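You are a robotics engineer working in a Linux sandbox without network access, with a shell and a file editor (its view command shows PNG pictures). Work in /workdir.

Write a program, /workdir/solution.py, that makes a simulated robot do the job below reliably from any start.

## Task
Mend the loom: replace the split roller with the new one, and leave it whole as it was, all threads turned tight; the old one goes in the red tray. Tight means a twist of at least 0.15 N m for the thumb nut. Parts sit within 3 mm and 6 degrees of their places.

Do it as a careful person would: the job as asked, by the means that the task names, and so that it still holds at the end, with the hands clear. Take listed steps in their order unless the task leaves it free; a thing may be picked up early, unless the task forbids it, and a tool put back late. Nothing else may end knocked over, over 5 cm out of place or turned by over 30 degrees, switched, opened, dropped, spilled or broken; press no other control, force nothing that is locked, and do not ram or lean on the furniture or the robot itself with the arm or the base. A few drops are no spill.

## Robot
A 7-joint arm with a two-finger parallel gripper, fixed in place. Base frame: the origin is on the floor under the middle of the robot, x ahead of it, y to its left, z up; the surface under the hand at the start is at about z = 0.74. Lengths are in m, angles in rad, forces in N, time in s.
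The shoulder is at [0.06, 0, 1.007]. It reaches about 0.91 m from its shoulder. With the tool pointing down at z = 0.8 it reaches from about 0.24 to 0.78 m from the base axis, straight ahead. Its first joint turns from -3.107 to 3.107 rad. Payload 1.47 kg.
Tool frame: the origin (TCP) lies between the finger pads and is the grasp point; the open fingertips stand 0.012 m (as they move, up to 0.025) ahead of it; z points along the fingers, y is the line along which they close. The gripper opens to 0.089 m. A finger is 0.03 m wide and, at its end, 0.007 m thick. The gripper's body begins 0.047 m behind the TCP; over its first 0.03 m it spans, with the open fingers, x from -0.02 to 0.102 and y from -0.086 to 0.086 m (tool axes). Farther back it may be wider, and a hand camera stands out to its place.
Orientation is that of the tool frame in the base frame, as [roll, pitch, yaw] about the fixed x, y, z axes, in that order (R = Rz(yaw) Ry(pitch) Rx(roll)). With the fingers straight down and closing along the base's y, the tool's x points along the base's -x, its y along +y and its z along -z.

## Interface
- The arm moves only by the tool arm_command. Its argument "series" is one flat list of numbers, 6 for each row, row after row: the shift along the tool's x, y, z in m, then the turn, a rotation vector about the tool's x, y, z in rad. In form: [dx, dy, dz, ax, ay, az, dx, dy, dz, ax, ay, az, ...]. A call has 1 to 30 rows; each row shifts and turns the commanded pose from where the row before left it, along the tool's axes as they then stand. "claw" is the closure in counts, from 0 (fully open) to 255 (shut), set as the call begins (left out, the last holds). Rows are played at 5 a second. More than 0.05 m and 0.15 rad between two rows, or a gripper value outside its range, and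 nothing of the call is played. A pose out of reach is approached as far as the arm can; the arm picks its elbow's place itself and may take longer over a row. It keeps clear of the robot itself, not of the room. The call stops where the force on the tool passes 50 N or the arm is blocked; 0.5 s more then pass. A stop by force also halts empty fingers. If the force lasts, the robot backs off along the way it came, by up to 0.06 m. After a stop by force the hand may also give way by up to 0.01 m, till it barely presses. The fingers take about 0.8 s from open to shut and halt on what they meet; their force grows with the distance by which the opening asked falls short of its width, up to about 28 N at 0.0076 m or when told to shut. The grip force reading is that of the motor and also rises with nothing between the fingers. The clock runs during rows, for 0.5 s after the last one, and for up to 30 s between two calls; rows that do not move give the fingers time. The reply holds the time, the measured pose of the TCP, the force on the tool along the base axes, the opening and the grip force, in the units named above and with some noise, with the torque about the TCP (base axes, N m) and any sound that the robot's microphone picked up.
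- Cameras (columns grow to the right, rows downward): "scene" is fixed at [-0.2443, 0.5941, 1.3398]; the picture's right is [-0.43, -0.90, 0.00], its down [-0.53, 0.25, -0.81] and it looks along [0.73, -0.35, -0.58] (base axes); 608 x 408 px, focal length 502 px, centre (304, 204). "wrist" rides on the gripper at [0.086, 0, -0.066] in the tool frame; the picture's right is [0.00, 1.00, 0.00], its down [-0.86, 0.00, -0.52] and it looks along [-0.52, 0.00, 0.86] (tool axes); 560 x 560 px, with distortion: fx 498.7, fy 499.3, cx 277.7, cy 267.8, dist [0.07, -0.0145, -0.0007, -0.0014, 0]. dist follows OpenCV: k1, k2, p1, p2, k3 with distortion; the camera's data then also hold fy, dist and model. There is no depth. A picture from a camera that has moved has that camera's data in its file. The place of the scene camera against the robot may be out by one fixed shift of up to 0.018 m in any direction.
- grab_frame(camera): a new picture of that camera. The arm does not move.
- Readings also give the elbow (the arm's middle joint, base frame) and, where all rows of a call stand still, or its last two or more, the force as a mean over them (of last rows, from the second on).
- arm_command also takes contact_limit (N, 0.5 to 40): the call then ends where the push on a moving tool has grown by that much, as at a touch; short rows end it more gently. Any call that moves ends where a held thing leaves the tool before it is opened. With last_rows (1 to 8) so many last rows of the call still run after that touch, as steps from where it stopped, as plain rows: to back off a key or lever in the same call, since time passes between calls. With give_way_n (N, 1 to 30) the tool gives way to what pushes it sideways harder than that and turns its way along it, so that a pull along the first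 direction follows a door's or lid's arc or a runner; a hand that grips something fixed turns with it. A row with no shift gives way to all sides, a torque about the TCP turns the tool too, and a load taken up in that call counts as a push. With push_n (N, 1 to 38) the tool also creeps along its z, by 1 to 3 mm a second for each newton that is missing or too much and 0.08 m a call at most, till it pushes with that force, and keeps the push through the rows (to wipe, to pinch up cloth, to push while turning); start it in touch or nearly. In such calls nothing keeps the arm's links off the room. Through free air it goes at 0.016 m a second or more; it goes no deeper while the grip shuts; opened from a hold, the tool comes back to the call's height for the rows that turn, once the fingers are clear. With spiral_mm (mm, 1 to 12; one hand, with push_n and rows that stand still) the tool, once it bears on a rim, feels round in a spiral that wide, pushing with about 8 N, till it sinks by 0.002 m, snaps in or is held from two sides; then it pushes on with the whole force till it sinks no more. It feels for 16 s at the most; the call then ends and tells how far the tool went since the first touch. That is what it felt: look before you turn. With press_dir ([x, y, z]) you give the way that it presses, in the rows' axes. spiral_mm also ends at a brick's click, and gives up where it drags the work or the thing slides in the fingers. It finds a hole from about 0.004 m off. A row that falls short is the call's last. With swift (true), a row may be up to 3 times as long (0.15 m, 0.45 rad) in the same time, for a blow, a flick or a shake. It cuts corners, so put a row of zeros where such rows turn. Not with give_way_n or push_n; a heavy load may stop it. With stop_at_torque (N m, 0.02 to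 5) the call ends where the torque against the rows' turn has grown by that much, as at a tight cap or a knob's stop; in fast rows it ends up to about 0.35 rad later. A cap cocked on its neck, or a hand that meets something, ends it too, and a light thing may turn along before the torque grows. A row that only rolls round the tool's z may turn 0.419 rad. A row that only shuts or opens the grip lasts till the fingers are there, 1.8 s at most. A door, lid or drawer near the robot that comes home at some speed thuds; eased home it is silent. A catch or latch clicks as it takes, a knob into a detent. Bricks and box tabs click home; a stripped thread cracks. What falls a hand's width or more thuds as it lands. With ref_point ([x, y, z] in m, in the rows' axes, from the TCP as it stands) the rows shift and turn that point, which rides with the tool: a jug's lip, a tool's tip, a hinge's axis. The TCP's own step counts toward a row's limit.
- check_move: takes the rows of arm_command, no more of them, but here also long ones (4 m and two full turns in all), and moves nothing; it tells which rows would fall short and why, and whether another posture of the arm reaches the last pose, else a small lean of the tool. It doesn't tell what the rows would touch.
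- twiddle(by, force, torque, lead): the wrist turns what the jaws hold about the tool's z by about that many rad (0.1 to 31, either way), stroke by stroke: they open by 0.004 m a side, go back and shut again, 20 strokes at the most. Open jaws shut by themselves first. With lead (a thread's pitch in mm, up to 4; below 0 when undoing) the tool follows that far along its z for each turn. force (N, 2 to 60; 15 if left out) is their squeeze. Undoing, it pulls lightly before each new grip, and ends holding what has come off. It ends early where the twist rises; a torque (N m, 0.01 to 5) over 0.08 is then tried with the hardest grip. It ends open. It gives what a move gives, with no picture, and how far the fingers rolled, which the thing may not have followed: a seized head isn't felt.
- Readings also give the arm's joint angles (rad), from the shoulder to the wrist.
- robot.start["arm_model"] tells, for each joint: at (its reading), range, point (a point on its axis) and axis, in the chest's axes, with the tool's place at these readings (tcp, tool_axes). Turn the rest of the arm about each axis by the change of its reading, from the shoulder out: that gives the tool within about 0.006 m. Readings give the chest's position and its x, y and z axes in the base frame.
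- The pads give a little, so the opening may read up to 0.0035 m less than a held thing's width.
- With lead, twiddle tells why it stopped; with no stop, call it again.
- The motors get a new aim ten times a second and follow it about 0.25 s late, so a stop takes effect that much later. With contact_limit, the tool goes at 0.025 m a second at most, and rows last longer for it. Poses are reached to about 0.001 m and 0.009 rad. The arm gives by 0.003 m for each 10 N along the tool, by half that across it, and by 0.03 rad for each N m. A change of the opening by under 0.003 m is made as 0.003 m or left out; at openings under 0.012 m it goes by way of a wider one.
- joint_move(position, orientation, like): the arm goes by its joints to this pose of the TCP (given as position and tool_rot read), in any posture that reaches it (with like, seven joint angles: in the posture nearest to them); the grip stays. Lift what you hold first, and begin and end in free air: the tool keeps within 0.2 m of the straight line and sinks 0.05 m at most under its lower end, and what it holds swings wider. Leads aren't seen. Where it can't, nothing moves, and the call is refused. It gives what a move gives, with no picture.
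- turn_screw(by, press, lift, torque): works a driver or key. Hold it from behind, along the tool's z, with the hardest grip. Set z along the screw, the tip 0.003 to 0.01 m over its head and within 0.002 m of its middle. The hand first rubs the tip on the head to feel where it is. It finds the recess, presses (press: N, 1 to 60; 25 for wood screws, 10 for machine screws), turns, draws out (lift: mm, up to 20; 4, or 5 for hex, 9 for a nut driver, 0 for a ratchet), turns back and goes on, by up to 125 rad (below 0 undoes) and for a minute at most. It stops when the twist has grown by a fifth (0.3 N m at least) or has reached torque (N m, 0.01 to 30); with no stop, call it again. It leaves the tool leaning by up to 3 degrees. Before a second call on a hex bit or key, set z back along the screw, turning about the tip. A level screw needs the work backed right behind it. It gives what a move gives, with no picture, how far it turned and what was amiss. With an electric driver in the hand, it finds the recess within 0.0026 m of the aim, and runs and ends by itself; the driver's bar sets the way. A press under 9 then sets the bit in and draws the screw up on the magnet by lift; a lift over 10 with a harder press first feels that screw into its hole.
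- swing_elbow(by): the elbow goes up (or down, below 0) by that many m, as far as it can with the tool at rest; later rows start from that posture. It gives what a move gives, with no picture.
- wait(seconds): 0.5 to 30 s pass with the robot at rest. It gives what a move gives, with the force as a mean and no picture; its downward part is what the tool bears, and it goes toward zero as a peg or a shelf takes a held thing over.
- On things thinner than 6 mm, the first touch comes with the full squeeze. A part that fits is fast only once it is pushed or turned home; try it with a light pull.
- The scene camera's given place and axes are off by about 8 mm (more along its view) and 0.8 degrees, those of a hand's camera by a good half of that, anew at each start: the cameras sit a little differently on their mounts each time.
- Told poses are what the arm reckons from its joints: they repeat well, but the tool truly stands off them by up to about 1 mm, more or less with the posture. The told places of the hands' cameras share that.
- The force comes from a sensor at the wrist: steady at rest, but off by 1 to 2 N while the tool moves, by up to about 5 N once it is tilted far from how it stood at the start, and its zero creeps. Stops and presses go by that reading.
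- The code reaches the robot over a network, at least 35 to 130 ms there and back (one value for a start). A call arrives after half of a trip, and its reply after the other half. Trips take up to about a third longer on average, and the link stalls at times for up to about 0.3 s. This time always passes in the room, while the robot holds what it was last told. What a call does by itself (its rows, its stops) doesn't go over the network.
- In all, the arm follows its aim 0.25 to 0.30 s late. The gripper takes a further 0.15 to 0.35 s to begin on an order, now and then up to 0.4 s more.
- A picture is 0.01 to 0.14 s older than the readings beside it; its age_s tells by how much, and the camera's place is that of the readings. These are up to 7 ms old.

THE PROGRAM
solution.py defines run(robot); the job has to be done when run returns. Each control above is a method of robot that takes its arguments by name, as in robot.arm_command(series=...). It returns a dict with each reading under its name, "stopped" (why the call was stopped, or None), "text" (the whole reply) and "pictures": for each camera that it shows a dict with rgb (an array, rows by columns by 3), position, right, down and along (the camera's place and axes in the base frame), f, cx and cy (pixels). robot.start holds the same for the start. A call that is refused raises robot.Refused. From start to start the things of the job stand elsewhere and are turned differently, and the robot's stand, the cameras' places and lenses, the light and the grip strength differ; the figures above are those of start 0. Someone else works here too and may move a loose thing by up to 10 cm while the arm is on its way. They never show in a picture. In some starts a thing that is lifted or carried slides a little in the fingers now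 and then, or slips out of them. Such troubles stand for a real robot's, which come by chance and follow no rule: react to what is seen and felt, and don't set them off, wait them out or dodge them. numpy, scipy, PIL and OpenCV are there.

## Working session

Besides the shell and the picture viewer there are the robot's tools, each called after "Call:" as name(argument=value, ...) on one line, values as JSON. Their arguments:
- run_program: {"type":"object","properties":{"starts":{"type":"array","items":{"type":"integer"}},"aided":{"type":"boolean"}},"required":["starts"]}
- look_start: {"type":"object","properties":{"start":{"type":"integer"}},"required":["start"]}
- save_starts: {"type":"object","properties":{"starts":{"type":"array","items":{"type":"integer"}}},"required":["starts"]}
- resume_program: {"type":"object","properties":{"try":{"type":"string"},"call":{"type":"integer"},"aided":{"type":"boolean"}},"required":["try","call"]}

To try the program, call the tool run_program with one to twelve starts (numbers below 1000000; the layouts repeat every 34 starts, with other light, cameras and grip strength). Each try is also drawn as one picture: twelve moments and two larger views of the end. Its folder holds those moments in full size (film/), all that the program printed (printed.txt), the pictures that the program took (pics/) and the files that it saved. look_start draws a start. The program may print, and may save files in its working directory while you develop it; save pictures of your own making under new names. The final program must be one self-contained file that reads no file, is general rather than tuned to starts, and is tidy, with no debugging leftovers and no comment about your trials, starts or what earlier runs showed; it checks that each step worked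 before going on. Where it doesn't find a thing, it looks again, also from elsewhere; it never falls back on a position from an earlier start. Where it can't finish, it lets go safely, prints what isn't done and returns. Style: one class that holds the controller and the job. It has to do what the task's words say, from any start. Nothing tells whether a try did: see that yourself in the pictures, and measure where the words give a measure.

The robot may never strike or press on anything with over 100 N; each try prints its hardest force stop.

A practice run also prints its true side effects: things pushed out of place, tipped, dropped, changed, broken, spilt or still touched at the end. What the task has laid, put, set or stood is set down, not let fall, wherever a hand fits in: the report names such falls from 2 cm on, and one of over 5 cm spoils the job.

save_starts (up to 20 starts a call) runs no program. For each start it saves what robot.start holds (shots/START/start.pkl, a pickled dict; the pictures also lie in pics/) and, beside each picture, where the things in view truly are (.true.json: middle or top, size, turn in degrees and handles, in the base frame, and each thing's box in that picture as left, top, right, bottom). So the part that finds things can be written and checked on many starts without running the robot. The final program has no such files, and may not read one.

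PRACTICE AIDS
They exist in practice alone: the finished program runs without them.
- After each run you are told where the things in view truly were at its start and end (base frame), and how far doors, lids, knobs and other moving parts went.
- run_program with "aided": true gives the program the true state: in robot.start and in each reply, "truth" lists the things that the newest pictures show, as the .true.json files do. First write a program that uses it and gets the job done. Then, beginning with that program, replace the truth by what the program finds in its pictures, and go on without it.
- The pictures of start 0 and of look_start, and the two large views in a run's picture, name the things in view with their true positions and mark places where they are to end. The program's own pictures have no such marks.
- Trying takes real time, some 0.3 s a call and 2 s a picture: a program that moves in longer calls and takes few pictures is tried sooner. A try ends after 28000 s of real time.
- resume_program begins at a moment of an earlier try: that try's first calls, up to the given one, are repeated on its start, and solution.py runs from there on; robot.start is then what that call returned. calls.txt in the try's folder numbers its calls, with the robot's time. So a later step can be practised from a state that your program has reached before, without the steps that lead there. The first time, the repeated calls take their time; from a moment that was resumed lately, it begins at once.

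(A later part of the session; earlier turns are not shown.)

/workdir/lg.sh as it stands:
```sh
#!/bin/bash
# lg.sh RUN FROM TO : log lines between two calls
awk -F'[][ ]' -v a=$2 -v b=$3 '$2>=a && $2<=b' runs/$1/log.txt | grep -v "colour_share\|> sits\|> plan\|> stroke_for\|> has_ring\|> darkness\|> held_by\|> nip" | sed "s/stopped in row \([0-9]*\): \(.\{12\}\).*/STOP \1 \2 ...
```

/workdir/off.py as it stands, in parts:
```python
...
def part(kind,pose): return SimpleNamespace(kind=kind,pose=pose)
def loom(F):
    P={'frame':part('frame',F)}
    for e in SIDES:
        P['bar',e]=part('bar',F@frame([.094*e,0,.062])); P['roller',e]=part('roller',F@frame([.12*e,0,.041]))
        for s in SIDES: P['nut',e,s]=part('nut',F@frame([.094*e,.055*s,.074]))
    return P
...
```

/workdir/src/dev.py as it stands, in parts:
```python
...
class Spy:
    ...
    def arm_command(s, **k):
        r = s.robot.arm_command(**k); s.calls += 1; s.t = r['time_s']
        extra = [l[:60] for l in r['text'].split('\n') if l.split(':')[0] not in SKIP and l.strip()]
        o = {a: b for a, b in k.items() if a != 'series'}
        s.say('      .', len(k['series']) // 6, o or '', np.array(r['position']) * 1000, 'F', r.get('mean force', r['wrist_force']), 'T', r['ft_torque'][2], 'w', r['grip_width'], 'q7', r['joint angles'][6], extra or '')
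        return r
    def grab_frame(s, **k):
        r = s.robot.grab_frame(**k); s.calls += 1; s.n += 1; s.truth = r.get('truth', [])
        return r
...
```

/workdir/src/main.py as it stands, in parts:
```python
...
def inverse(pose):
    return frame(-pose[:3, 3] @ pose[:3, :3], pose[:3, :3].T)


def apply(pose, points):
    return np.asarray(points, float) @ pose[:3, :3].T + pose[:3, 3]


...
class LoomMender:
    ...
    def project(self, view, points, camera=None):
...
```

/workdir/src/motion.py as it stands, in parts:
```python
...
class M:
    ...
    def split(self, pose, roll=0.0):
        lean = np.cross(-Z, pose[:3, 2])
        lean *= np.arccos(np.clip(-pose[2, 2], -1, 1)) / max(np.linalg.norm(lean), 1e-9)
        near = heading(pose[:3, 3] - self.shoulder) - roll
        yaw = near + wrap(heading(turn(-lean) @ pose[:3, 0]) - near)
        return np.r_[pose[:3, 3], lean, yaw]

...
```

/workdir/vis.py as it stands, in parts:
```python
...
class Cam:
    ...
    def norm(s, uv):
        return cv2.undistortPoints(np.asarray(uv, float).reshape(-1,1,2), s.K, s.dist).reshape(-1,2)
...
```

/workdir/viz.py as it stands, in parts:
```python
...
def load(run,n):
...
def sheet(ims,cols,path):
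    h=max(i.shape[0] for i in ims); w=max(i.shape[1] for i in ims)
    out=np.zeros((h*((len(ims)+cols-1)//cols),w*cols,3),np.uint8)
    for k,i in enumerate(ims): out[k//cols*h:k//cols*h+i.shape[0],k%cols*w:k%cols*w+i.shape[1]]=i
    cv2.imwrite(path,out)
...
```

```bash
cd /workdir && ./lg.sh 015_start1 268 318 140; echo; ./lg.sh 015_start29 428 466 140
```

```text
[268 481s] . 1 [587.9 387.5 859.9] F [0.2, 0.4, -0.2] T 0.01 w 0.036 q7 -1.997 
[269 483s] . 1 {'claw': 255} [587.6 387.6 859.8] F [-0.12, -0.03, 0.06] T 0.01 w 0.0256 q7 -1.997 
[269 483s] > tighten thumb nut
[270 486s] . 11 {'sat': 0.12} [588.4 385.2 859.1] F [0.9, -2.3, 1.2] T 0.02 w 0.0256 q7 1.887 
[271 487s] . 1 {'claw': 152} [587.9 387.1 858.6] F [-0.03, -0.47, 0.36] T 0.0 w 0.0356 q7 1.88 
[272 490s] . 11 [588. 387.4 858.4] F [-0.1, 0.5, 0.1] T 0.01 w 0.0356 q7 -1.995 
[273 491s] . 1 {'claw': 255} [588.1 386.6 858.7] F [-0.15, -0.1, 0.38] T 0.02 w 0.0256 q7 -1.995 
[274 494s] . 11 {'sat': 0.12} [588.6 386.2 858. ] F [-0.2, -2.4, 2.5] T 0.03 w 0.0256 q7 1.894 
[275 495s] . 1 {'claw': 152} [588.1 387.9 857.5] F [-0.04, -0.75, 0.79] T 0.01 w 0.0356 q7 1.892 
[276 498s] . 11 [587.7 386.8 857. ] F [-0.1, 0.3, -0.1] T 0.01 w 0.0356 q7 -1.997 
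[277 498s] . 1 [587.8 386.9 858.5] F [0.1, 0.3, -0.1] T 0.01 w 0.0356 q7 -1.995 
[278 500s] . 1 {'claw': 255} [587.5 387. 858.2] F [-0.62, -0.24, 0.22] T 0.02 w 0.0241 q7 -1.995 
[279 503s] . 11 {'sat': 0.12} [588.4 385.4 857.2] F [-0.9, -3.1, -0.1] T 0.03 w 0.0241 q7 1.894 
[280 504s] . 1 {'claw': 152} [588.1 387.2 857.4] F [-0.19, -1.01, 0.01] T 0.01 w 0.036 q7 1.894 
[281 507s] . 11 [587.7 387.4 857.6] F [0.2, 0.5, -0.2] T -0.01 w 0.036 q7 -2.009 
[282 508s] . 1 [588. 386.7 857.4] F [0.2, 0.4, -0.1] T 0.0 w 0.036 q7 -1.998 
[283 509s] . 1 {'claw': 255} [587.8 386.8 857.3] F [0.02, 0.1, 0.2] T 0.0 w 0.0256 q7 -1.998 
[284 512s] . 11 {'sat': 0.12} [588.4 385.8 856.8] F [-0.1, -2.7, 0.7] T 0.0 w 0.0256 q7 1.881 
[285 513s] . 1 {'claw': 152} [588.1 387.2 856.7] F [0.04, -0.44, 0.01] T 0.0 w 0.0356 q7 1.885 
[286 516s] . 11 [587.8 387.7 856.3] F [0.0, 0.3, 0.0] T 0.0 w 0.0356 q7 -2.005 
[287 517s] . 1 [588.1 387. 857.9] F [0.1, 0.3, 0.2] T 0.0 w 0.0356 q7 -2.002 
[288 518s] . 1 {'claw': 255} [588. 386.6 857.9] F [-0.55, -0.57, 0.34] T 0.01 w 0.0256 q7 -1.995 
[289 521s] . 11 {'sat': 0.12} [589.1 384.4 857.3] F [1.6, -2.7, -0.1] T 0.03 w 0.0256 q7 1.89 
[290 522s] . 1 {'claw': 152} [587.7 386.9 857.4] F [0.49, -0.95, -0.04] T 0.0 w 0.0356 q7 1.883 
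[291 525s] . 11 [588.1 387.1 857. ] F [0.1, 0.3, 0.1] T 0.0 w 0.0356 q7 -2.007 
[292 526s] . 1 [588. 387. 857.8] F [0.0, 0.3, -0.3] T 0.01 w 0.0356 q7 -2.005 
[293 527s] . 1 {'claw': 255} [588. 385.6 857.9] F [-0.59, -1.28, 0.4] T -0.05 w 0.0241 q7 -2.009 
[294 532s] . 11 {'sat': 0.12} [585.3 388.8 857.5] F [1.6, 0.3, 0.4] T -0.04 w 0.0241 q7 1.826 ['STOP 11 the torque g
[295 532s] . 1 [584.9 388.7 857.5] F [-1.4, -1.1, 0.5] T 0.04 w 0.0241 q7 1.864 
[296 533s] . 1 [584.2 388.7 857.4] F [-3.0, -1.8, 0.9] T 0.11 w 0.0241 q7 1.902 
[297 534s] . 1 [583.7 388.9 857.4] F [-4.1, -1.6, 1.1] T 0.1 w 0.0241 q7 1.948 
[298 535s] . 1 [583.8 389.9 857.5] F [-2.5, 0.7, 1.1] T 0.09 w 0.0241 q7 1.99 
[299 536s] . 1 [583.3 389.9 857.5] F [-5.7, -0.6, 1.5] T 0.13 w 0.0241 q7 2.03 
[300 536s] . 1 [583.3 390.1 857.5] F [-4.3, 0.0, 1.0] T 0.12 w 0.0241 q7 2.075 
[301 537s] . 1 [582.5 390. 857.4] F [-5.7, 0.6, 1.4] T 0.15 w 0.0241 q7 2.114 
[302 538s] . 1 [582.7 390. 857.4] F [-5.6, 0.8, 2.8] T 0.14 w 0.0241 q7 2.157 
[303 539s] . 1 [582.9 389.9 857.4] F [-5.5, 0.7, 0.7] T 0.12 w 0.0241 q7 2.192 
[304 540s] . 1 [582.9 389.9 857.4] F [-5.2, 0.7, 0.7] T 0.12 w 0.0241 q7 2.241 
[304 540s] = nip False
[305 542s] . 1 {'claw': 152} [582.9 390. 857.4] F [-0.5, 0.34, -0.17] T 0.01 w 0.036 q7 2.241 
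[306 545s] . 12 [584.6 388.8 857.2] F [-0.1, 0.2, -0.2] T 0.01 w 0.036 q7 -1.974 
[307 546s] . 1 [588.8 386.3 857.9] F [0.1, 0.4, -0.2] T 0.01 w 0.036 q7 -1.979 
[308 546s] . 1 [588.9 387.2 858.2] F [0.0, 0.3, -0.1] T 0.01 w 0.036 q7 -1.983 
[309 547s] . 1 [587.7 387.2 858.1] F [0.1, 0.4, -0.4] T 0.01 w 0.036 q7 -1.986 
[310 549s] . 1 {'claw': 255} [587.7 387.2 858.1] F [0.06, 0.39, -0.21] T 0.02 w 0.0 q7 -1.986 
[310 549s] ! tighten the fingers did not close on the thumb nut
[310 549s] > stand_clear
[310 549s] > let_go
[311 550s] . 1 {'claw': 152} [587.7 387.2 858.1] F [0.06, 0.39, -0.24] T 0.02 w 0.036 q7 -1.986 
[312 552s] . 4 [587.8 386.6 903.1] F [-0.08, -0.07, -0.01] T 0.01 w 0.036 q7 -1.995 
[313 552s] . 1 [587.9 386.5 902.9] F [0.06, 0.09, -0.19] T 0.01 w 0.036 q7 -1.995 
[313 552s] = stroke_for (0, 4.1887902047863905)
[314 555s] . 10 {'claw': 152} [588.9 386.7 917.9] F [0.03, 0.23, -0.23] T 0.01 w 0.036 q7 -0.962 
[315 556s] . 1 [588.8 386.8 917.8] F [0.03, 0.26, -0.24] T 0.01 w 0.036 q7 -0.963 
[316 556s] snap 33
[316 556s] fit [33] frame 8 0.11 moved [ 5.8 -4.9 0. 0. 0. -13.8] err [45.3 -9.4 0.3]
[316 556s] > stand_clear
[317 557s] . 1 [588.8 386.8 917.8] F [0.02, 0.23, -0.27] T 0.01 w 0.036 q7 -0.963 
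[317 557s] > find_loom
[318 560s] . 13 {'claw': 0} [454. 387.6 930.5] F [-0.2, 0.2, 0.08] T -0.03 w 0.0886 q7 0.002 

[428 826s] . 1 {'claw': 255} [619.2 269.1 856.9] F [-0.29, -0.36, 0.1] T -0.01 w 0.024 q7 -1.97 
[429 829s] . 11 {'sat': 0.12} [618.8 269.8 856.2] F [-0.3, 1.2, 0.2] T -0.03 w 0.024 q7 1.918 
[430 830s] . 1 {'claw': 152} [618.9 268.6 856.3] F [-0.43, 0.37, 0.01] T -0.01 w 0.0359 q7 1.916 
[431 833s] . 11 [619.8 268.1 856.6] F [0.1, -1.0, 1.9] T -0.02 w 0.0359 q7 -1.977 
[432 834s] . 1 [620. 269.3 856.5] F [-0.1, -0.7, 0.8] T -0.01 w 0.0359 q7 -1.965 
[433 835s] . 1 [618.7 269.3 856.5] F [-0.2, -0.6, 0.3] T -0.01 w 0.0359 q7 -1.963 
[434 836s] . 1 {'claw': 255} [618.8 269.5 856.6] F [-0.13, -0.28, 0.22] T 0.0 w 0.0257 q7 -1.963 
[435 839s] . 11 {'sat': 0.12} [618.4 269.8 857. ] F [-0.6, -1.5, 0.0] T -0.01 w 0.024 q7 1.773 ['STOP 11 the torque g
[436 840s] . 1 [618.4 269.8 857. ] F [-0.6, -3.3, 0.2] T 0.01 w 0.024 q7 1.815 
[437 841s] . 1 [618.4 269.8 857. ] F [-0.5, -3.0, 0.2] T 0.01 w 0.024 q7 1.859 
[438 842s] . 1 [618.4 269.9 857. ] F [-0.7, -3.3, 0.2] T 0.02 w 0.024 q7 1.901 
[438 842s] = nip False
[439 843s] . 1 {'claw': 152} [618.4 271.1 857. ] F [-0.47, -1.44, 0.09] T 0.0 w 0.0359 q7 1.904 
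[440 846s] . 11 [618.4 270.9 856.7] F [-0.5, -0.4, -0.4] T -0.01 w 0.0359 q7 -1.965 
[441 846s] . 1 [618.9 269.4 856.7] F [-0.4, -0.5, 0.1] T 0.0 w 0.0359 q7 -1.962 
[442 848s] . 1 {'claw': 255} [618.8 269.3 856.7] F [-0.69, -0.59, 0.06] T -0.01 w 0.0257 q7 -1.965 
[443 851s] . 11 {'sat': 0.12} [618.7 271.5 857.1] F [-0.7, 2.9, 0.1] T 0.02 w 0.024 q7 1.918 
[444 852s] . 1 {'claw': 152} [619.1 269.3 856.1] F [-0.46, 0.73, 0.13] T -0.01 w 0.0365 q7 1.918 
[445 855s] . 11 [618.7 269.4 856.4] F [-0.5, -0.2, 0.5] T 0.01 w 0.0365 q7 -1.972 
[446 856s] . 1 [619.7 268.7 856.6] F [-0.4, -0.2, 0.1] T 0.0 w 0.0365 q7 -1.965 
[447 856s] . 1 [619.7 268.5 856.6] F [-0.6, -0.2, 0.1] T 0.0 w 0.0365 q7 -1.965 
[448 857s] . 1 [619.2 269.7 857.3] F [-0.4, -0.4, -0.1] T 0.0 w 0.0365 q7 -1.963 
[449 859s] . 1 {'claw': 255} [619. 269.4 857.4] F [-0.69, -0.55, -0.19] T 0.0 w 0.0257 q7 -1.962 
[450 862s] . 11 {'sat': 0.12} [619. 270.3 857. ] F [-1.4, 0.8, 0.9] T -0.03 w 0.0257 q7 1.93 
[451 863s] . 1 {'claw': 152} [619. 269.2 856.2] F [-0.88, 0.53, 0.89] T -0.01 w 0.0356 q7 1.92 
[452 866s] . 11 [619.2 268.9 856.5] F [0.1, -0.6, 0.8] T -0.01 w 0.0356 q7 -1.963 
[453 867s] . 1 {'claw': 255} [619. 269.2 856.5] F [-0.05, -0.08, 0.14] T 0.0 w 0.0257 q7 -1.96 
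[454 870s] . 11 {'sat': 0.12} [619. 270.6 857.1] F [-3.0, 0.4, 3.5] T 0.02 w 0.0257 q7 1.922 
[455 871s] . 1 {'claw': 152} [619. 269.9 855. ] F [-1.23, -0.18, 1.02] T -0.01 w 0.0356 q7 1.922 
[456 874s] . 11 [620. 268.4 857. ] F [-0.2, -1.2, 2.7] T -0.03 w 0.0356 q7 -1.953 
[457 875s] . 1 [619.8 268.5 857. ] F [1.7, -1.4, 2.2] T -0.01 w 0.0356 q7 -1.948 
[458 876s] . 1 [619.5 268.8 856.9] F [1.77, -1.43, 1.84] T 0.0 w 0.0356 q7 -1.951 
[459 877s] . 1 {'claw': 255} [618.6 270.2 856.6] F [-0.39, -0.77, 1.36] T -0.01 w 0.0 q7 -1.95 
[459 877s] ! tighten the fingers did not close on the thumb nut
[459 877s] > stand_clear
[459 877s] > let_go
[460 878s] . 1 {'claw': 152} [619. 270.3 856.8] F [0.27, 0.15, 0.7] T -0.01 w 0.0356 q7 -1.95 
[461 880s] . 4 [619.3 269.6 901.4] F [-0.66, -0.62, -0.06] T 0.0 w 0.0359 q7 -1.963 
[462 881s] . 1 [619.4 269.6 901.3] F [-0.51, -0.49, -0.27] T -0.01 w 0.0359 q7 -1.963 
[462 881s] = stroke_for (0, 4.1887902047863905)
[463 883s] . 10 {'claw': 152} [619.2 269.7 917.5] F [-0.36, -0.39, -0.13] T 0.0 w 0.0359 q7 -0.944 
[464 884s] . 1 [619.2 269.7 917.4] F [-0.38, -0.39, -0.05] T 0.0 w 0.0359 q7 -0.944 
[465 884s] snap 40
[465 884s] fit [40] frame 9 0.12 moved [ -1.8 1.4 -0. 0. 0. -13.1] err [21.8 18.1 -0.6]
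[465 884s] > stand_clear
[466 885s] . 1 [619.2 269.7 917.4] F [-0.38, -0.37, -0.05] T 0.0 w 0.0359 q7 -0.944 
[466 885s] > find_loom
```

```bash
cd /workdir && ./lg.sh 015_start1 240 267 130; ./lg.sh 015_start1 319 345 130; sed -n 291,295p runs/015_start1/calls.txt | cut -c1-200
```

```text
[240 435s] . 1 [549.9 347.3 865. ] F [-0.1, 0.0, -0.4] T 0.01 w 0.0158 q7 -0.213 
[241 436s] . 1 [549.4 348.2 864.5] F [0.1, 0.2, -0.5] T 0.0 w 0.0158 q7 -0.211 
[242 440s] . 23 {'cl': 3.0} [549.9 348.2 841.2] F [0.3, 0.3, 0.3] T 0.01 w 0.0158 q7 -0.213 ['STOP 20 the force on
[243 441s] . 5 {'cl': 3.0} [550.2 348.4 841.1] F [-0.2, 0.2, 0.6] T 0.02 w 0.0158 q7 -0.208 ['STOP 4 the force on
[243 441s] > let_go
[244 443s] . 1 {'claw': 163} [549.4 348.1 841.4] F [0.01, 0.19, 0.17] T 0.01 w 0.032 q7 -0.208 
[245 444s] . 4 [549.8 348.5 886.4] F [-0.05, 0.13, -0.25] T 0.0 w 0.032 q7 -0.201 
[246 444s] snap 29
[246 444s] fit [29] frame 6 0.61 moved [-0.3 0. -0. 0. 0. 0.2] err [-0.8 0.5 0.3]
[246 444s] fit [29] bar 1 0.52 moved [-0.7 -0.6 0.6 6.8 -0. -4. ] err [-0.1 0.2 0.3]
[246 444s] = sits True
[246 444s] STEP 7 fasten thumb nut
[246 444s] = stroke_for (0, 4.1887902047863905)
[246 444s] > pick thumb nut
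[246 444s] plan 0.0 [ 0. 0. 28.3 0. 0. 0. ] 0.041 spin -0.0 cpu 0.1
[247 448s] . 15 {'claw': 137} [456.6 247.6 840.4] F [-0.2, 0.3, 0.0] T 0.0 w 0.0407 q7 1.281 
[248 449s] . 1 [456.4 247.5 840.6] F [-0.22, 0.39, -0.08] T 0.01 w 0.0407 q7 1.283 
[249 449s] snap 30
[249 449s] fit [30] nut 1 0.72 moved [-0. 0. -0. -0. 0. -0.] err [-0.8 0.5 -0.2]
[250 450s] . 2 [456.6 248.3 805.3] F [0.4, 0.2, 0.1] T 0.0 w 0.0407 q7 1.255 
[251 451s] . 1 [455.9 248.5 804.6] F [0.3, 0.3, 0.0] T 0.01 w 0.0407 q7 1.257 
[252 454s] . 9 {'cl': 3.0} [455.7 248.4 780.3] F [0.3, 0.3, 0.1] T 0.01 w 0.0407 q7 1.236 
[253 455s] . 1 {'claw': 255} [455.8 248.5 780.4] F [0.37, 0.42, 0.32] T 0.01 w 0.0256 q7 1.236 
[254 455s] snap 31
[254 455s] fit [31] nut 1 0.63 moved [ 0.1 1.3 0.6 13.9 0. 0. ] err [-0.4 -0.3 0. ]
[254 455s] in hand vs aim [ 0.1 1.3 0.6 13.9 0. 0. ] vs first 
[255 456s] . 3 {'cl': 5} [456.2 248.2 788.7] F [0.4, 0.2, -0.6] T 0.0 w 0.0256 q7 1.243 
[255 456s] > start_thread thumb nut
[255 456s] > insert
[256 463s] . 30 [583.9 381.6 885.7] F [0.2, 0.3, -0.5] T 0.01 w 0.0256 q7 -1.908 
[257 464s] . 3 [588.7 386.7 874.3] F [-0.1, 0.4, -0.3] T 0.01 w 0.0256 q7 -2.03 
[258 465s] . 1 [588.4 386.8 873.8] F [0.04, 0.43, -0.36] T 0.0 w 0.0256 q7 -2.03 
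[259 465s] snap 32
[259 465s] fit [32] nut 1 0.59 moved [ 0.1 1.3 0.5 16.7 -0. 0. ] err [-1. 0.3 0.6]
[259 465s] in hand vs aim [ 0.1 1.3 0.5 16.7 -0. 0. ] vs first [ 0. -0. -0.1 2.8 0. 0. ]
[259 465s] fit [32] frame 7 0.55 moved [-0.8 0.1 -0. 0. 0. -7.1] err [-1.3 1.2 0.3]
[260 466s] . 1 [588. 386.8 866.3] F [-0.1, 0.3, 0.0] T 0.0 w 0.0256 q7 -2.018 
[261 469s] . 18 {'cl': 3.0} [588.6 386.6 860.1] F [1.7, 0.8, -3.2] T 0.02 w 0.0248 q7 -2.016 ['STOP 10 the force on
[262 471s] . 9 {'cl': 3.0} [588.1 387. 860.1] F [0.2, 0.1, 0.4] T 0.0 w 0.0241 q7 -2.014 ['STOP 7 the force on
[263 474s] . 11 {'sat': 0.15} [588.4 386. 859.6] F [1.0, -2.5, 0.4] T 0.03 w 0.0241 q7 1.887 
[264 475s] . 9 {'cl': 3.0} [588.4 386. 859.6] F [0.5, -2.5, 0.6] T -0.02 w 0.0241 q7 1.885 ['STOP 6 the force on
[265 476s] . 1 [588.5 386.3 859.6] F [0.4, -4.1, 1.5] T -0.01 w 0.0241 q7 1.892 
[265 476s] = held_by_thread True
[266 478s] . 1 {'claw': 152} [588.1 387.9 859.8] F [0.63, -0.95, 0.09] T 0.01 w 0.036 q7 1.894 
[267 480s] . 11 [587.6 387.8 859.4] F [0.0, 0.3, -0.5] T 0.01 w 0.036 q7 -2.0 
[319 560s] snap 34
[319 560s] fit [34] bar 1 0.51 moved [-0.1 -0.2 0. 0. 0. -9.6] err [-0.9 0.5 -0.2]
[319 560s] fit [34] frame 8 0.33 moved [-0.1 -0.2 0.8 0. 0. -2.3] err [ 124.1 -141.1 1.1]
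[319 560s] fit [34] frame 8 0.63 moved [-0.2 0.1 0.2 0. 0. -1.8] err [-0.2 0.1 0.5]
[319 560s] fit [34] bar 1 0.17 moved [ -0.8 2.9 0. 0. 0. -12.9] err [-78.7 33.5 -0.2]
[319 560s] fit [34] frame 8 0.1 moved [-0.3 -0.3 -0.8 0. 0. -2.8] err [54.9 24.1 -0.6]
[319 560s] fit [34] frame 8 0.13 moved [-1.6 -1. -4.5 0. 0. 0.7] err [ -86.9 -101.3 -4.2]
[319 560s] = stroke_for (0, 4.1887902047863905)
[320 566s] . 13 {'claw': 152} [541.1 383.1 918.4] F [0.0, 0.03, -0.13] T 0.01 w 0.0356 q7 -0.969 
[321 567s] . 1 [541. 383.1 918.5] F [-0.05, 0.12, -0.22] T 0.01 w 0.0356 q7 -0.969 
[322 567s] snap 35
[322 567s] fit [35] frame 8 0.57 moved [0.2 0.2 0. 0. 0. 0.6] err [0.1 0.1 0.3]
[323 568s] . 2 [541.4 383.1 883.1] F [0.1, 0.1, 0.4] T 0.0 w 0.0356 q7 -0.967 
[324 571s] . 9 {'cl': 3.0} [540.9 383.4 857.3] F [-0.1, 0.2, -0.2] T 0.02 w 0.0356 q7 -0.958 
[325 572s] . 1 [541.6 382.7 859.4] F [-0.3, 0.0, -0.1] T 0.01 w 0.0356 q7 -0.965 
[326 572s] . 1 [541.4 382.8 857.9] F [0.2, 0.1, -0.3] T 0.01 w 0.0356 q7 -0.965 
[327 574s] . 1 {'claw': 255} [541.7 382.7 858.1] F [0.39, 0.08, -0.03] T 0.0 w 0.0241 q7 -0.965 
[327 574s] > tighten thumb nut
[328 576s] . 8 {'sat': 0.12} [541.7 382.9 857.6] F [-0.1, 0.4, -0.1] T -0.02 w 0.0241 q7 1.908 
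[329 577s] . 1 {'claw': 152} [541.7 382.9 857.6] F [-0.04, 0.29, 0.0] T 0.0 w 0.0364 q7 1.908 
[330 580s] . 11 [541.5 383. 857.1] F [-0.1, 0.3, 0.2] T 0.0 w 0.0364 q7 -1.983 
[331 581s] . 1 [541.5 382.9 857.1] F [-0.1, 0.3, 0.3] T 0.0 w 0.0364 q7 -1.979 
[332 581s] . 1 [541.6 382.7 858. ] F [-0.3, 0.2, -0.1] T 0.01 w 0.0364 q7 -1.983 
[333 583s] . 1 {'claw': 255} [541.5 382.5 858.1] F [-0.35, -0.1, 0.08] T 0.0 w 0.0256 q7 -1.983 
[334 585s] . 9 {'sat': 0.12} [541.9 382.3 857.6] F [-0.1, -2.2, 0.0] T 0.02 w 0.0256 q7 1.171 
[335 588s] . 8 {'sat': 0.12} [541.9 382.5 857.3] F [0.0, -2.6, -0.1] T 0.03 w 0.0256 q7 1.894 
[336 589s] . 1 {'claw': 152} [541.6 382.9 857.1] F [0.07, -0.75, -0.1] T 0.01 w 0.0356 q7 1.899 
[337 592s] . 11 [541.9 383.3 857.6] F [0.1, 0.0, 0.4] T 0.01 w 0.0356 q7 -1.983 
[338 593s] . 1 {'claw': 255} [541.9 382.8 857.5] F [-0.3, -0.14, 0.37] T 0.01 w 0.0256 q7 -1.983 
[339 597s] . 30 {'sat': 0.12} [541.7 382.8 857. ] F [-0.1, 0.0, -0.1] T -0.08 w 0.0256 q7 -0.658 ['STOP 15 the torque g
[340 598s] . 1 [541.7 382.8 857. ] F [-0.2, 0.3, 0.2] T 0.15 w 0.0256 q7 -0.628 
[341 599s] . 1 [541.7 382.8 857. ] F [0.1, 0.3, 0.3] T 0.12 w 0.0256 q7 -0.585 
[342 600s] . 1 [541.6 382.8 857. ] F [0.1, 0.0, 0.2] T 0.14 w 0.0256 q7 -0.548 
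[343 600s] . 1 [541.6 382.8 857. ] F [0.5, -0.2, 0.3] T 0.23 w 0.0256 q7 -0.503 
[344 601s] . 1 [541.7 382.8 857. ] F [0.5, 0.4, 0.0] T 0.26 w 0.0256 q7 -0.464 
[345 602s] . 1 [541.7 382.8 857. ] F [-0.4, 0.3, 0.2] T 0.23 w 0.0259 q7 -0.417 
291 525.0 s arm_command
292 525.8 s arm_command
293 527.0 s arm_command
294 531.6 s arm_command
295 532.4 s arm_command
```

```bash
cd /workdir && cat > solution.py <<'EOF'
import numpy as np
def run(robot):
    def show(r): print(np.round(np.array(r['position'])*1000,1), r['wrist_force'], r['ft_torque'], r['grip_width'], r['joint angles'], r['stopped'], r['time_s'])
    show(robot.start)
    robot.grab_frame(camera='wrist')
    show(robot.arm_command(series=[0]*6, claw=255))
    robot.grab_frame(camera='wrist')
    for k in range(3):
        show(robot.arm_command(series=[0,0,0.00006,0,0,0.38]*(4 if k<2 else 3), stop_at_torque=0.12))
        robot.grab_frame(camera='wrist')
    show(robot.arm_command(series=[0]*6, claw=152))
    robot.grab_frame(camera='wrist')
EOF
```

```text
(no output)
```

Call:
resume_program(try="015_start1", call=292, aided=true)

```text
start 1: the program ran to its end; ended at 534 s after 11 calls; force stops 0; side effects: none; picture: runs/016_start1/film.png
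truly, at the start (base frame, m): roller middle [0.399, 0.499, 0.793], turned 45.0 degrees; spring bar middle [0.418, 0.48, 0.823], turned -45.0 degrees; roller middle [0.25, 0.523, 0.766], turned 86.0 degrees; spring bar middle [0.551, 0.347, 0.823], turned -45.0 degrees; thumb nut middle [0.379, 0.441, 0.834], turned -45.0 degrees; thumb nut middle [0.457, 0.519, 0.834], turned -45.0 degrees; thumb nut middle [0.512, 0.308, 0.834], turned -45.0 degrees; thumb nut middle [0.59, 0.386, 0.834], turned -45.0 degrees; split roller middle [0.569, 0.329, 0.793], turned 45.0 degrees; scrap tray top [0.679, 0.212, 0.756], turned -45.0 degrees
truly, at the end (base frame, m): roller middle [0.386, 0.506, 0.793], turned 48.0 degrees; spring bar middle [0.406, 0.489, 0.823], turned -42.0 degrees; roller middle [0.564, 0.346, 0.793], turned 48.0 degrees; spring bar middle [0.547, 0.364, 0.823], turned -42.0 degrees; thumb nut middle [0.369, 0.448, 0.834], turned -42.0 degrees; thumb nut middle [0.442, 0.53, 0.834], turned -42.0 degrees; thumb nut middle [0.5, 0.206, 0.76], turned 52.0 degrees; thumb nut middle [0.583, 0.405, 0.835], turned -59.0 degrees; split roller middle [0.678, 0.212, 0.77], turned 45.0 degrees; scrap tray top [0.679, 0.212, 0.756], turned -45.0 degrees; loom frame middle [0.476, 0.427, 0.793], turned -42.0 degrees; green project board middle [0.474, 0.375, 0.748], turned -45.0 degrees; red tray middle [0.679, 0.212, 0.763], turned -45.0 degrees; leaflet middle [0.688, 0.619, 0.873], turned -58.0 degrees
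[587.7 387.2 857.9] [0.0, 0.3, -0.3] [-0.04, -0.02, 0.01] 0.0356 [0.487, 0.756, 0.216, 1.285, -0.162, 1.119, -2.005] None 525.8
[588.1 385.1 858. ] [-0.8, -2.7, 0.8] [-0.06, 0.05, -0.02] 0.0241 [0.487, 0.756, 0.215, 1.283, -0.166, 1.124, -2.009] None 527.4
[590.3 385.  857.5] [3.9, -1.6, 0.2] [0.01, 0.04, 0.1] 0.0241 [0.654, 0.749, -0.038, 1.279, 0.028, 1.115, -0.586] None 529.3
[589.2 384.5 857.2] [0.7, -3.3, 0.0] [0.02, 0.01, 0.05] 0.0241 [0.846, 0.773, -0.328, 1.278, 0.25, 1.134, 0.817] None 530.8
[585.4 388.6 857.4] [1.2, 0.0, 0.0] [0.0, 0.08, -0.03] 0.0241 [0.96, 0.815, -0.503, 1.257, 0.387, 1.178, 1.864] stopped in row 3: the torque grew by the amount asked; the commanded pose is now the measured one 532.4
[585.4 388.6 857.3] [0.0, -0.1, -0.1] [0.03, -0.01, 0.01] 0.036 [0.96, 0.815, -0.501, 1.257, 0.387, 1.178, 1.864] None 533.7
```

```bash
cd /workdir && ls runs/016_start1/pics | head -20; python - <<'EOF'
import cv2,glob
from viz import sheet
f=sorted(glob.glob('runs/016_start1/pics/*wrist.png'))[-6:]
sheet([cv2.imread(x)[140:560,40:520] for x in f],3,'o.png')
EOF
```

```text
336_wrist.json
336_wrist.png
339_wrist.json
339_wrist.png
341_wrist.json
341_wrist.png
343_wrist.json
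343_wrist.png
345_wrist.json
345_wrist.png
347_wrist.json
347_wrist.png
```

View /workdir/o.png

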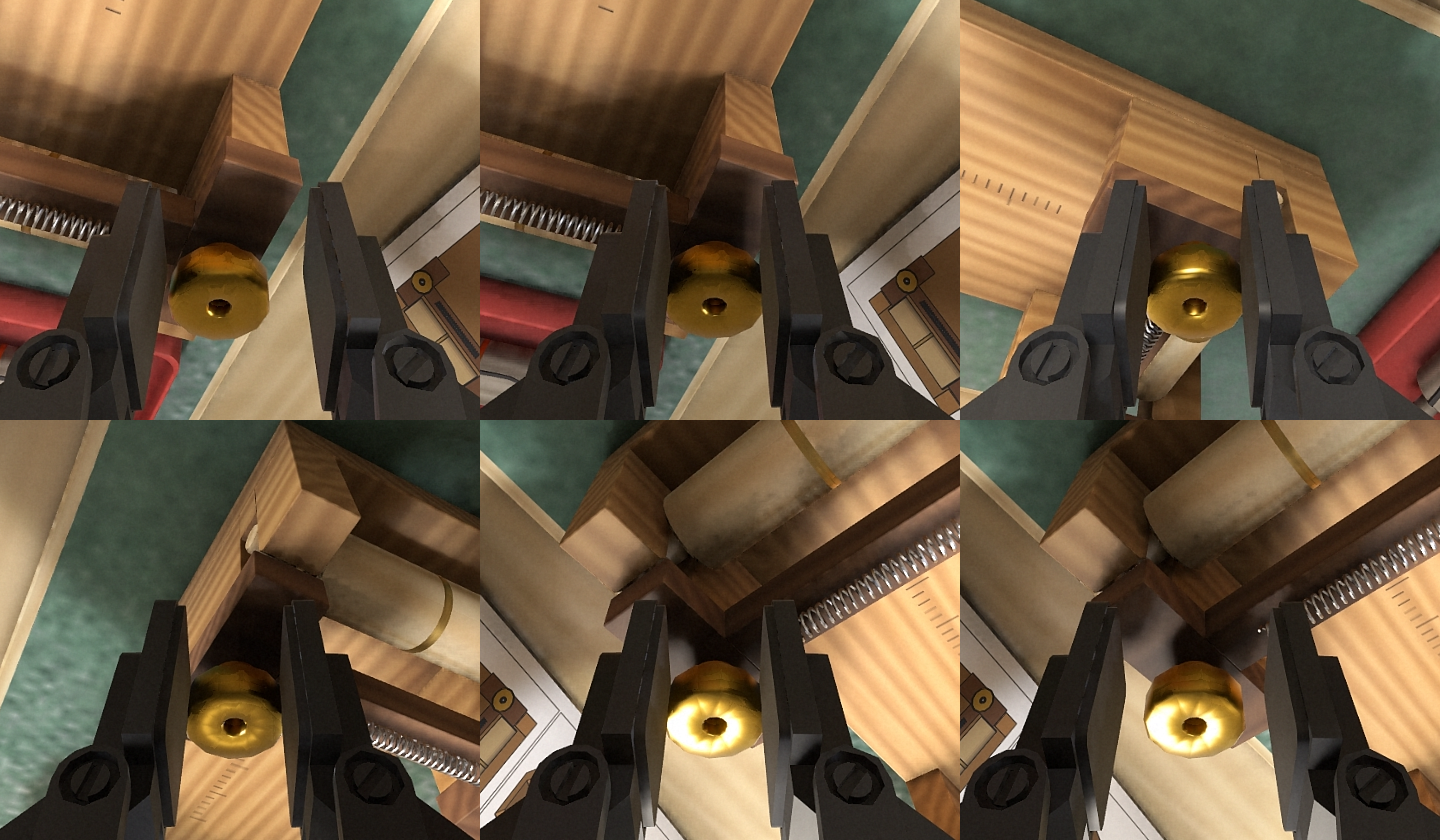

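```bash
cd /workdir && for s in 7 17 25; do echo "== $s"; grep -h "in hand vs\| ! insert\|held thing left" runs/015_start$s/log.txt | sed 's/  */ /g; s/in hand vs aim//' | cut -c1-120; done; python - <<'EOF'
import re,glob,numpy as np
rows=[]
for f in glob.glob('runs/015_start*/log.txt'):
    for l in open(f):
        m=re.match(r'\[(\d+) .*fit \[(\d+)\] (\w+) (\d+) ([\d.]+) moved \[(.*?)\] err \[(.*?)\]',l)
        if m: rows.append((f.split('/')[1],int(m[2]),m[3],float(m[5]),np.array(m[7].split(),float)))
for k in ('frame','bar','nut','roller','tray'):
    g=[r for r in rows if r[2]==k and np.linalg.norm(r[4][:2])<3.5]; b=[r for r in rows if r[2]==k and np.linalg.norm(r[4][:2])>=3.5]
    print(k,len(g),'good',np.percentile([r[3] for r in g],[0,2,10,50]).round(2),'bad',len(b),np.sort([r[3] for r in b])[-6:], [(r[0][4:],r[1],r[3]) for r in sorted(g,key=lambda r:r[3])[:5]])
EOF
```

```text
== 7
[79 162s] . 29 [457. 344.8 885.2] F [-0.2, 0.2, 0.0] T 0.01 w 0.0 q7 0.267 ['heard: thud', 'stopped in row 21: the held 
[143 279s]  [ 0.3 0.2 -1.4 -16.3 -0. -0. ] vs first 
[159 305s]  [ 0.2 0.5 -0.1 5.2 -0. -0.5] vs first 
[178 339s]  [ 0.2 0.5 0.2 11.6 0. 1.1] vs first 
[199 375s]  [ 0.3 -0.8 -0.5 -35.4 -0. -0. ] vs first 
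[219 409s]  [ 0.2 -0.6 -0. -1.6 0. -1.5] vs first 
[237 433s]  [ 0.3 -0. -0.5 -25.2 0. -0. ] vs first 
[241 441s]  [ 0.2 0.7 -0. 4.6 0. 0. ] vs first [-0.1 0.7 0.5 29.8 0. 0. ]
[318 566s]  [ 0.2 0.5 -0.5 -25.9 -0. 0. ] vs first [-0.1 1.2 -0.8 -0.7 -0. 0. ]
[323 578s]  [ 0.3 1.6 0.3 17.6 -0. 0. ] vs first [ 0.1 1. 0.8 43.6 -0. 0. ]
[323 578s] ! insert the thumb nut has slid in the fingers
[327 586s]  [ 0.2 3. 1.3 60.2 -0. 0. ] vs first [ 0.1 2.4 1.8 86.1 -0. 0. ]
[346 607s]  [ 0.2 -0. -0.6 -26.3 -0. -0. ] vs first [ 0.1 -0.5 0.7 -0.4 0. -0. ]
[350 616s]  [ 0.2 0.8 -0.1 14.9 0. 0. ] vs first [-0. 0.8 0.5 41.2 -0. 0. ]
[350 616s] ! insert the loom is not where it was
[354 625s]  [ 0.2 2.3 1.1 52.6 -0. 0. ] vs first [ 0. 2.3 1.8 78.9 0. 0. ]
[370 651s]  [ 0.3 0.1 -0.7 -26.2 -0. -0. ] vs first [ 0. -0.6 0. 0.1 0. -0. ]
[374 660s]  [ 0.3 1.4 0.2 17.3 -0. 0. ] vs first [ 0.1 1.2 0.9 43.5 -0. 0. ]
[374 660s] ! insert the thumb nut has slid in the fingers
[378 669s]  [ 0.2 2.7 1.2 54.5 -0. 0. ] vs first [-0. 2.6 2. 80.7 0. 0. ]
[393 686s]  [ 0.2 0.5 -0.5 -19.3 0. -0. ] vs first [-0. 0.7 0. 6.9 -0. 0. ]
[395 689s] . 30 [448.3 328.8 884.5] F [0.1, -0.3, -0.3] T 0.03 w 0.0 q7 0.981 ['stopped in row 5: the held thing left th
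[395 689s] ! insert the thumb nut slipped out of the fingers
== 17
[80 158s]  [ -0.3 -0.4 -0.9 -15.5 -0. 0. ] vs first 
[152 284s]  [ -0.3 -0.7 -0.5 -17.3 -0. 0. ] vs first 
[173 314s]  [-0.3 1.3 -6.1 3.8 0. -0.9] vs first 
[191 347s]  [-0.5 1.5 0.3 15.3 0. -1.1] vs first 
[209 381s]  [-0.4 0.6 -0.6 -6.4 0. 1.2] vs first 
[227 412s]  [-0.4 0.4 -0.1 -2.1 0. 0.3] vs first 
[245 435s]  [-0.3 0.3 -0.1 -5.3 -0. 0. ] vs first 
[249 441s]  [-0.5 1.5 0.6 30.7 0. -0. ] vs first [-0.1 1.1 0.7 36. 0. -0. ]
[249 441s] ! insert the thumb nut has slid in the fingers
[253 446s]  [ -0.4 -0.4 -0.7 -14.8 0. 0. ] vs first [-0. -0.7 -0.6 -9.5 -0. 0. ]
[267 463s]  [-0.3 0.6 0.2 -6.8 0. 0. ] vs first [-0. 0.6 1. -1.5 -0. 0. ]
[271 469s]  [-0.4 1.8 0.9 29.9 0. -0. ] vs first [-0.1 1.2 0.7 36.8 0. -0. ]
[271 469s] ! insert the thumb nut has slid in the fingers
[275 474s]  [ -0.4 -0.2 -0.5 -18. -0. 0. ] vs first [ -0. -0.8 -0.7 -11.1 -0. 0. ]
[289 491s]  [ -0.3 0.3 0. -16.4 -0. 0. ] vs first [ 0. -0.3 -0.6 -4.5 -0. 0. ]
[293 498s]  [-0.4 1.6 0.8 22.2 -0. -0. ] vs first [-0.2 1.3 0.8 38.6 0. -0. ]
[293 498s] ! insert the thumb nut has slid in the fingers
[297 503s]  [ -0.3 -0.3 -0.9 -27.2 -0. 0. ] vs first [ -0.1 -0.6 -0.9 -10.8 -0. 0. ]
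[311 520s]  [-0.2 0.6 0.1 -6.1 0. 0. ] vs first [ 0. -0.5 0.4 -0.8 0. -0. ]
[313 523s] . 14 [456.2 383.3 885.4] F [0.7, 1.0, 0.5] T 0.0 w 0.0 q7 -1.127 ['heard: thud', 'stopped in row 7: the held 
[313 523s] ! insert the thumb nut slipped out of the fingers
[330 545s]  [ -0.3 0.1 -0.3 -15.6 -0. 0. ] vs first [-0.1 0.3 -0.6 -3.4 -0. 0. ]
[334 551s]  [-0.4 1.6 0.7 26.8 -0. -0. ] vs first [-0.1 1.4 0.9 42.4 0. -0. ]
[334 551s] ! insert the thumb nut has slid in the fingers
[338 560s]  [-0.4 1.5 0.5 35.6 -0. -0. ] vs first [-0.1 1.4 0.8 51.2 0. -0. ]
[354 580s]  [-0.4 1.6 1.2 28.6 -0. -0. ] vs first [-0.1 0.9 1.6 40.1 0. -0. ]
[359 590s]  [-0.4 1.2 0.9 25.6 0. -0. ] vs first [ 0. -0.4 -0.3 -3. 0. 0. ]
[447 722s]  [ -0.3 -0.2 -0.7 -29.2 -0. 0. ] vs first [ 0. -2.1 -1.8 -53.8 -0. 0. ]
[451 731s]  [-0.4 1.4 0.4 19.4 0. -0. ] vs first [-0.1 1.5 1.2 48.6 0. -0. ]
[451 731s] ! insert the thumb nut has slid in the fingers
[455 739s]  [-0.4 1.7 0.6 33.8 0. -0. ] vs first [-0.1 1.9 1.4 63. 0. -0. ]
[470 758s]  [ -0.4 -0.2 -0.3 -22.1 -0. 0. ] vs first [-0. 0.3 0.3 0. 0. -0. ]
[474 766s]  [-0.4 1. 0.5 22.7 -0. -0. ] vs first [-0.1 1.2 0.9 44.8 0. -0. ]
[474 766s] ! insert the thumb nut has slid in the fingers
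[478 775s]  [-0.4 1.6 1. 39.4 0. -0. ] vs first [-0.1 1.8 1.3 61.6 0. -0. ]
[492 792s]  [-0.4 2.1 1.2 29.8 0. -0. ] vs first [-0. 1.9 1.6 54. 0. -0. ]
[494 795s] . 29 [486.6 292.7 885.5] F [0.9, 0.1, 0.1] T 0.01 w 0.0 q7 0.754 ['stopped in row 6: the held thing left the 
[494 795s] ! insert the thumb nut slipped out of the fingers
[506 812s]  [ -0.3 0.2 -0.4 -19.2 -0. 0. ] vs first [ 0.1 -1.4 -0.8 -42.1 -0. 0. ]
[511 822s]  [-0.4 1.6 0.6 25.9 0. -0. ] vs first [-0.1 1.4 1. 45.1 0. -0. ]
[511 822s] ! insert the thumb nut has slid in the fingers
[515 830s]  [-0.4 1.6 0.6 32.5 0. -0. ] vs first [-0.1 1.4 1. 51.7 0. -0. ]
[530 848s]  [ -0.3 0.6 -0.2 -13.6 0. 0. ] vs first [-0.1 0.3 -0.7 1.7 0. -0. ]
[534 857s]  [-0.4 1.4 0.4 17.8 0. -0. ] vs first [-0.1 0.8 0.6 31.3 0. -0. ]
== 25
[85 164s]  [-0. 0.3 -0.6 -3.9 0. 0. ] vs first 
[156 288s]  [ 0.1 1.6 1.1 50.3 -0. 0. ] vs first 
[177 318s]  [ 0.2 0.8 0.3 1.5 -0. -2.6] vs first 
[196 350s]  [ 0.1 1.3 0.6 11.1 -0. -0.6] vs first 
[213 382s] . 23 [545.4 542.9 895.1] F [0.8, 0.2, -0.3] T 0.04 w 0.0 q7 -1.241 ['stopped in row 6: the held thing left th
[213 382s] ! insert the new roller slipped out of the fingers
[236 422s]  [ 0. 0.5 -0.9 -7.8 -0. -1.6] vs first 
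[254 452s]  [ 0. 0.2 0.4 -0.8 -0. -2.7] vs first 
[268 472s]  [ 0. -0.4 0. 0.1 0. 0. ] vs first 
[273 482s]  [ 0. 0.7 0.8 28.1 -0. 0. ] vs first [ 0. 1.1 0.8 28.1 -0. 0. ]
[273 482s] ! insert the thumb nut has slid in the fingers
[277 491s]  [ 0.1 1.2 1.2 54.5 -0. 0. ] vs first [ 0. 1.6 1.1 54.5 -0. 0. ]
[291 508s]  [ 0. -1.3 -0.3 -23.8 -0. -0. ] vs first [ 0. -0.8 0.1 -28.8 0. -0. ]
[296 518s]  [ 0. 0.1 0.7 19. -0. 0. ] vs first [ 0. 1.3 1. 42.7 -0. 0. ]
[296 518s] ! insert the thumb nut has slid in the fingers
[300 527s]  [ 0. 0.8 0.4 48.1 0. 0. ] vs first [ 0. 2.1 0.7 71.8 -0. 0. ]
[319 548s]  [ 0.1 -0.9 -0.2 -20.6 -0. -0. ] vs first [ 0.1 -0.1 -0.8 4.2 0. -0. ]
[324 557s]  [-0. 0.5 0.9 21.1 0. -0. ] vs first [-0.1 1.3 1.1 41.7 0. 0. ]
[324 557s] ! insert the thumb nut has slid in the fingers
[328 566s]  [ 0. 1.3 1.3 47.3 -0. 0. ] vs first [-0.1 2.1 1.5 67.9 -0. 0. ]
[347 587s]  [ 0. -0.6 0. -4.5 0. -0. ] vs first [-0. 1.2 0.4 20.1 0. 0. ]
[352 597s]  [-0.1 0.4 0.7 21.5 0. -0. ] vs first [-0.1 0.9 0.7 26.1 0. -0. ]
[429 717s]  [ 0. -0.4 -0.1 -17.6 0. -0. ] vs first [ -0. -0.1 0.6 -17.1 0. -0. ]
[433 725s]  [ -0.1 -0.6 -0.3 -15.1 -0. 0. ] vs first [-0.1 -0.2 -0.2 2.5 -0. 0. ]
frame 183 good [0.31 0.42 0.47 0.57] bad 55 [0.67 0.67 0.67 0.67 0.68 0.68] [('start7', 4, 0.31), ('start8', 31, 0.4), ('start7', 2, 0.4), ('start7', 41, 0.41), ('start22', 30, 0.42)]
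bar 64 good [0.39 0.43 0.47 0.56] bad 27 [0.51 0.52 0.54 0.57 0.58 0.58] [('start8', 26, 0.39), ('start8', 27, 0.43), ('start7', 28, 0.44), ('start29', 31, 0.46), ('start10', 26, 0.46)]
nut 224 good [0.   0.3  0.57 0.68] bad 12 [0.12 0.13 0.13 0.13 0.14 0.24] [('start22', 32, 0.0), ('start22', 36, 0.0), ('start22', 45, 0.29), ('start22', 42, 0.3), ('start22', 48, 0.3)]
roller 84 good [0.53 0.54 0.6  0.72] bad 173 [0.45 0.46 0.47 0.61 0.69 0.71] [('start8', 22, 0.53), ('start8', 23, 0.53), ('start17', 23, 0.55), ('start8', 43, 0.56), ('start22', 23, 0.57)]
tray 19 good [0.71 0.72 0.73 0.8 ] bad 47 [0.64 0.65 0.65 0.67 0.68 0.69] [('start30', 1, 0.71), ('start8', 1, 0.73), ('start17', 1, 0.73), ('start22', 18, 0.74), ('start8', 18, 0.75)]
```

```bash
cd /workdir && cat > drops.py <<'EOF'
import sys,re,glob,pickle
from viz import *
ims=[]
for run in sorted(sum([glob.glob('runs/'+a) for a in sys.argv[1:]],[])):
    L=open(run+'/log.txt').read().split('\n')
    for i,l in enumerate(L):
        if 'held thing left' in l or ('slipped' in l and ' ! ' in l and not any('held thing left' in x or 'slipped' in x for x in L[i-3:i])):
            name=next(re.search(r'the (.*) slipped',x)[1] for x in L[i:i+6] if 'slipped' in x)
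            snaps=[int(x.split()[-1]) for x in L[i:] if ' snap ' in x]
            r=run.split('/')[1]; m,v=load(r,snaps[0]); part=[p for p in m.parts if p.lost and p.name==name][0]
            known=[p.pose[:3,3] for p in m.parts if p is not part and p.pose is not None and p.kind==part.kind]
            for n in snaps[:6]:
                m2,v=load(r,n)
                T=[t for t in v.truth if 'centre' in t and t['name'].split()[-1]==name.split()[-1] and all(np.linalg.norm(np.array(t['centre'])-k)>0.014 for k in known)]
                if T: break
            t=T[0] if T else None
            print(r,l.split(']')[0],name,re.search(r'\. (\d+)',l)[1],re.findall(r'row \d+',l),'hand',(M.apply(M.inverse(m.loom.pose),np.array(re.search(r'\[\s*([\d. ]+)\] F',l)[1].split(),float)/1000)*1000).round(),'->',t and ((M.apply(M.inverse(m.loom.pose),t['centre'])*1000).round(),t['yaw']+45,t.get('tilt')))
            if t:
                c=m2.project(v,np.array(t['centre'])).astype(int).clip(110,450); ims.append(v.raw[c[1]-110:c[1]+110,c[0]-110:c[0]+110,::-1])
if ims: sheet(ims,6,'o.png')
EOF
python drops.py '014_*' '015_*'
```

```text
014_start0 [237 395s spring bar 19 ['row 8'] hand [   2. -111.  131.] -> (array([ -15., -128.,    9.]), 87.0, 0)
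015_start1 [143 273s thumb nut 30 ['row 1'] hand [ 94.  55. 126.] -> (array([94., 55., 88.]), -126.0, 0)
015_start17 [313 523s thumb nut 14 ['row 7'] hand [ 52. -90. 133.] -> (array([  37., -134.,    8.]), 172.0, 0)
015_start17 [494 795s thumb nut 29 ['row 6'] hand [ 139. -131.  133.] -> (array([ 151., -133.,    8.]), 115.0, 0)
015_start18 [155 296s spring bar 8 ['row 5'] hand [ 94.   1. 107.] -> (array([95.,  0., 71.]), 0.0, 0)
015_start18 [172 317s spring bar 8 ['row 8'] hand [ 94.   0. 118.] -> (array([94.,  1., 71.]), 0.0, 0)
015_start22 [74 154s thumb nut 24 ['row 13'] hand [ 133. -101.  134.] -> (array([123., -91.,  10.]), 134.0, 52)Traceback (most recent call last):
  File "/workdir/drops.py", line 17, in <module>
    print(r,l.split(']')[0],name,re.search(r'\. (\d+)',l)[1],re.findall(r'row \d+',l),'hand',(M.apply(M.inverse(m.loom.pose),np.array(re.search(r'\[\s*([\d. ]+)\] F',l)[1].split(),float)/1000)*1000).round(),'->',t and ((M.apply(M.inverse(m.loom.pose),t['centre'])*1000).round(),t['yaw']+45,t.get('tilt')))
                                 ~~~~~~~~~~~~~~~~~~~~~~~~^^^
TypeError: 'NoneType' object is not subscriptable
```

```bash
cd /workdir && sed -i "s/r'\\\\\[\\\\s\*(\[\\\\d. \]+)\\\\\] F'/r'\\\\[([-\\\\d. ]+)\\\\] F'/" drops.py && sed -i "s/            name=next/            if '] F' not in l: l=[x for x in L[:i] if '] F' in x][-1]\n            name=next/" drops.py && python drops.py '014_*' '015_*' | tail -6; ./lg.sh 015_start22 200 212 150
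```

```text
015_start18 [172 317s spring bar 8 ['row 8'] hand [ 94.   0. 118.] -> (array([94.,  1., 71.]), 0.0, 0)
015_start22 [74 154s thumb nut 24 ['row 13'] hand [ 133. -101.  134.] -> (array([123., -91.,  10.]), 134.0, 52)
015_start22 [208 427s spring bar 18 [] hand [ -38. -135.   56.] -> (array([ -37., -135.,    9.]), 90.0, 0)
015_start25 [213 382s new roller 23 ['row 6'] hand [-52. 187. 143.] -> (array([-60., 206.,   2.]), -2.0, 82)
015_start7 [79 162s thumb nut 29 ['row 21'] hand [ 130. -118.  133.] -> (array([ 124., -112.,    8.]), 104.0, 0)
015_start7 [395 689s thumb nut 30 ['row 5'] hand [ 137. -135.  133.] -> (array([ 145., -131.,   10.]), 193.0, 52)
[200 412s] snap 14
[200 412s] fit [14] frame 7 0.43 moved [-0.9 0. 0. 0. 0. -0.5] err [-0.6 1.4 0.6]
[201 413s] . 2 [585.2 384.8 865.8] F [0.5, -0.5, -0.2] T -0.01 w 0.032 q7 -0.182 
[202 414s] . 1 [585. 385.9 867. ] F [0.1, -0.6, -0.4] T -0.01 w 0.032 q7 -0.18 
[203 415s] . 1 [585.1 384.6 865.7] F [0.0, -0.6, -0.2] T 0.0 w 0.032 q7 -0.19 
[204 416s] . 1 [585.1 384.7 867. ] F [-0.1, -0.4, -0.3] T -0.01 w 0.032 q7 -0.182 
[205 418s] . 9 {'cl': 3.0} [584.9 384.6 841.1] F [0.1, -0.5, 0.0] T 0.0 w 0.032 q7 -0.182 
[206 420s] . 1 {'claw': 255} [584.9 384.4 841.1] F [0.2, -0.58, -0.17] T 0.01 w 0.016 q7 -0.182 
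[207 422s] . 8 {'cl': 5} [584.8 384.6 870.4] F [0.3, -0.1, -0.7] T -0.01 w 0.016 q7 -0.18 
[207 422s] > set_down
[208 427s] . 18 [396.2 383.1 807.7] F [-0.1, -0.1, -0.6] T 0.01 w 0.006 q7 -1.419 
[208 427s] ! set_down the spring bar slipped out of the fingers
[208 427s] > stand_clear
[208 427s] > let_go
[209 428s] . 1 {'claw': 163} [395.9 382.5 807.9] F [-0.03, -0.38, -0.35] T 0.0 w 0.032 q7 -1.419 
[210 430s] . 4 [395.3 382.7 853.4] F [-0.24, -0.58, -0.13] T -0.02 w 0.032 q7 -1.438 
[211 431s] . 1 [394.8 382.4 881.6] F [0.0, -0.4, -0.5] T 0.0 w 0.032 q7 -1.449 
[211 431s] > relocate spring bar
[212 434s] . 16 {'claw': 0} [586.5 387.6 939.2] F [0.05, 0.04, -0.4] T -0.02 w 0.0888 q7 -0.033 
```

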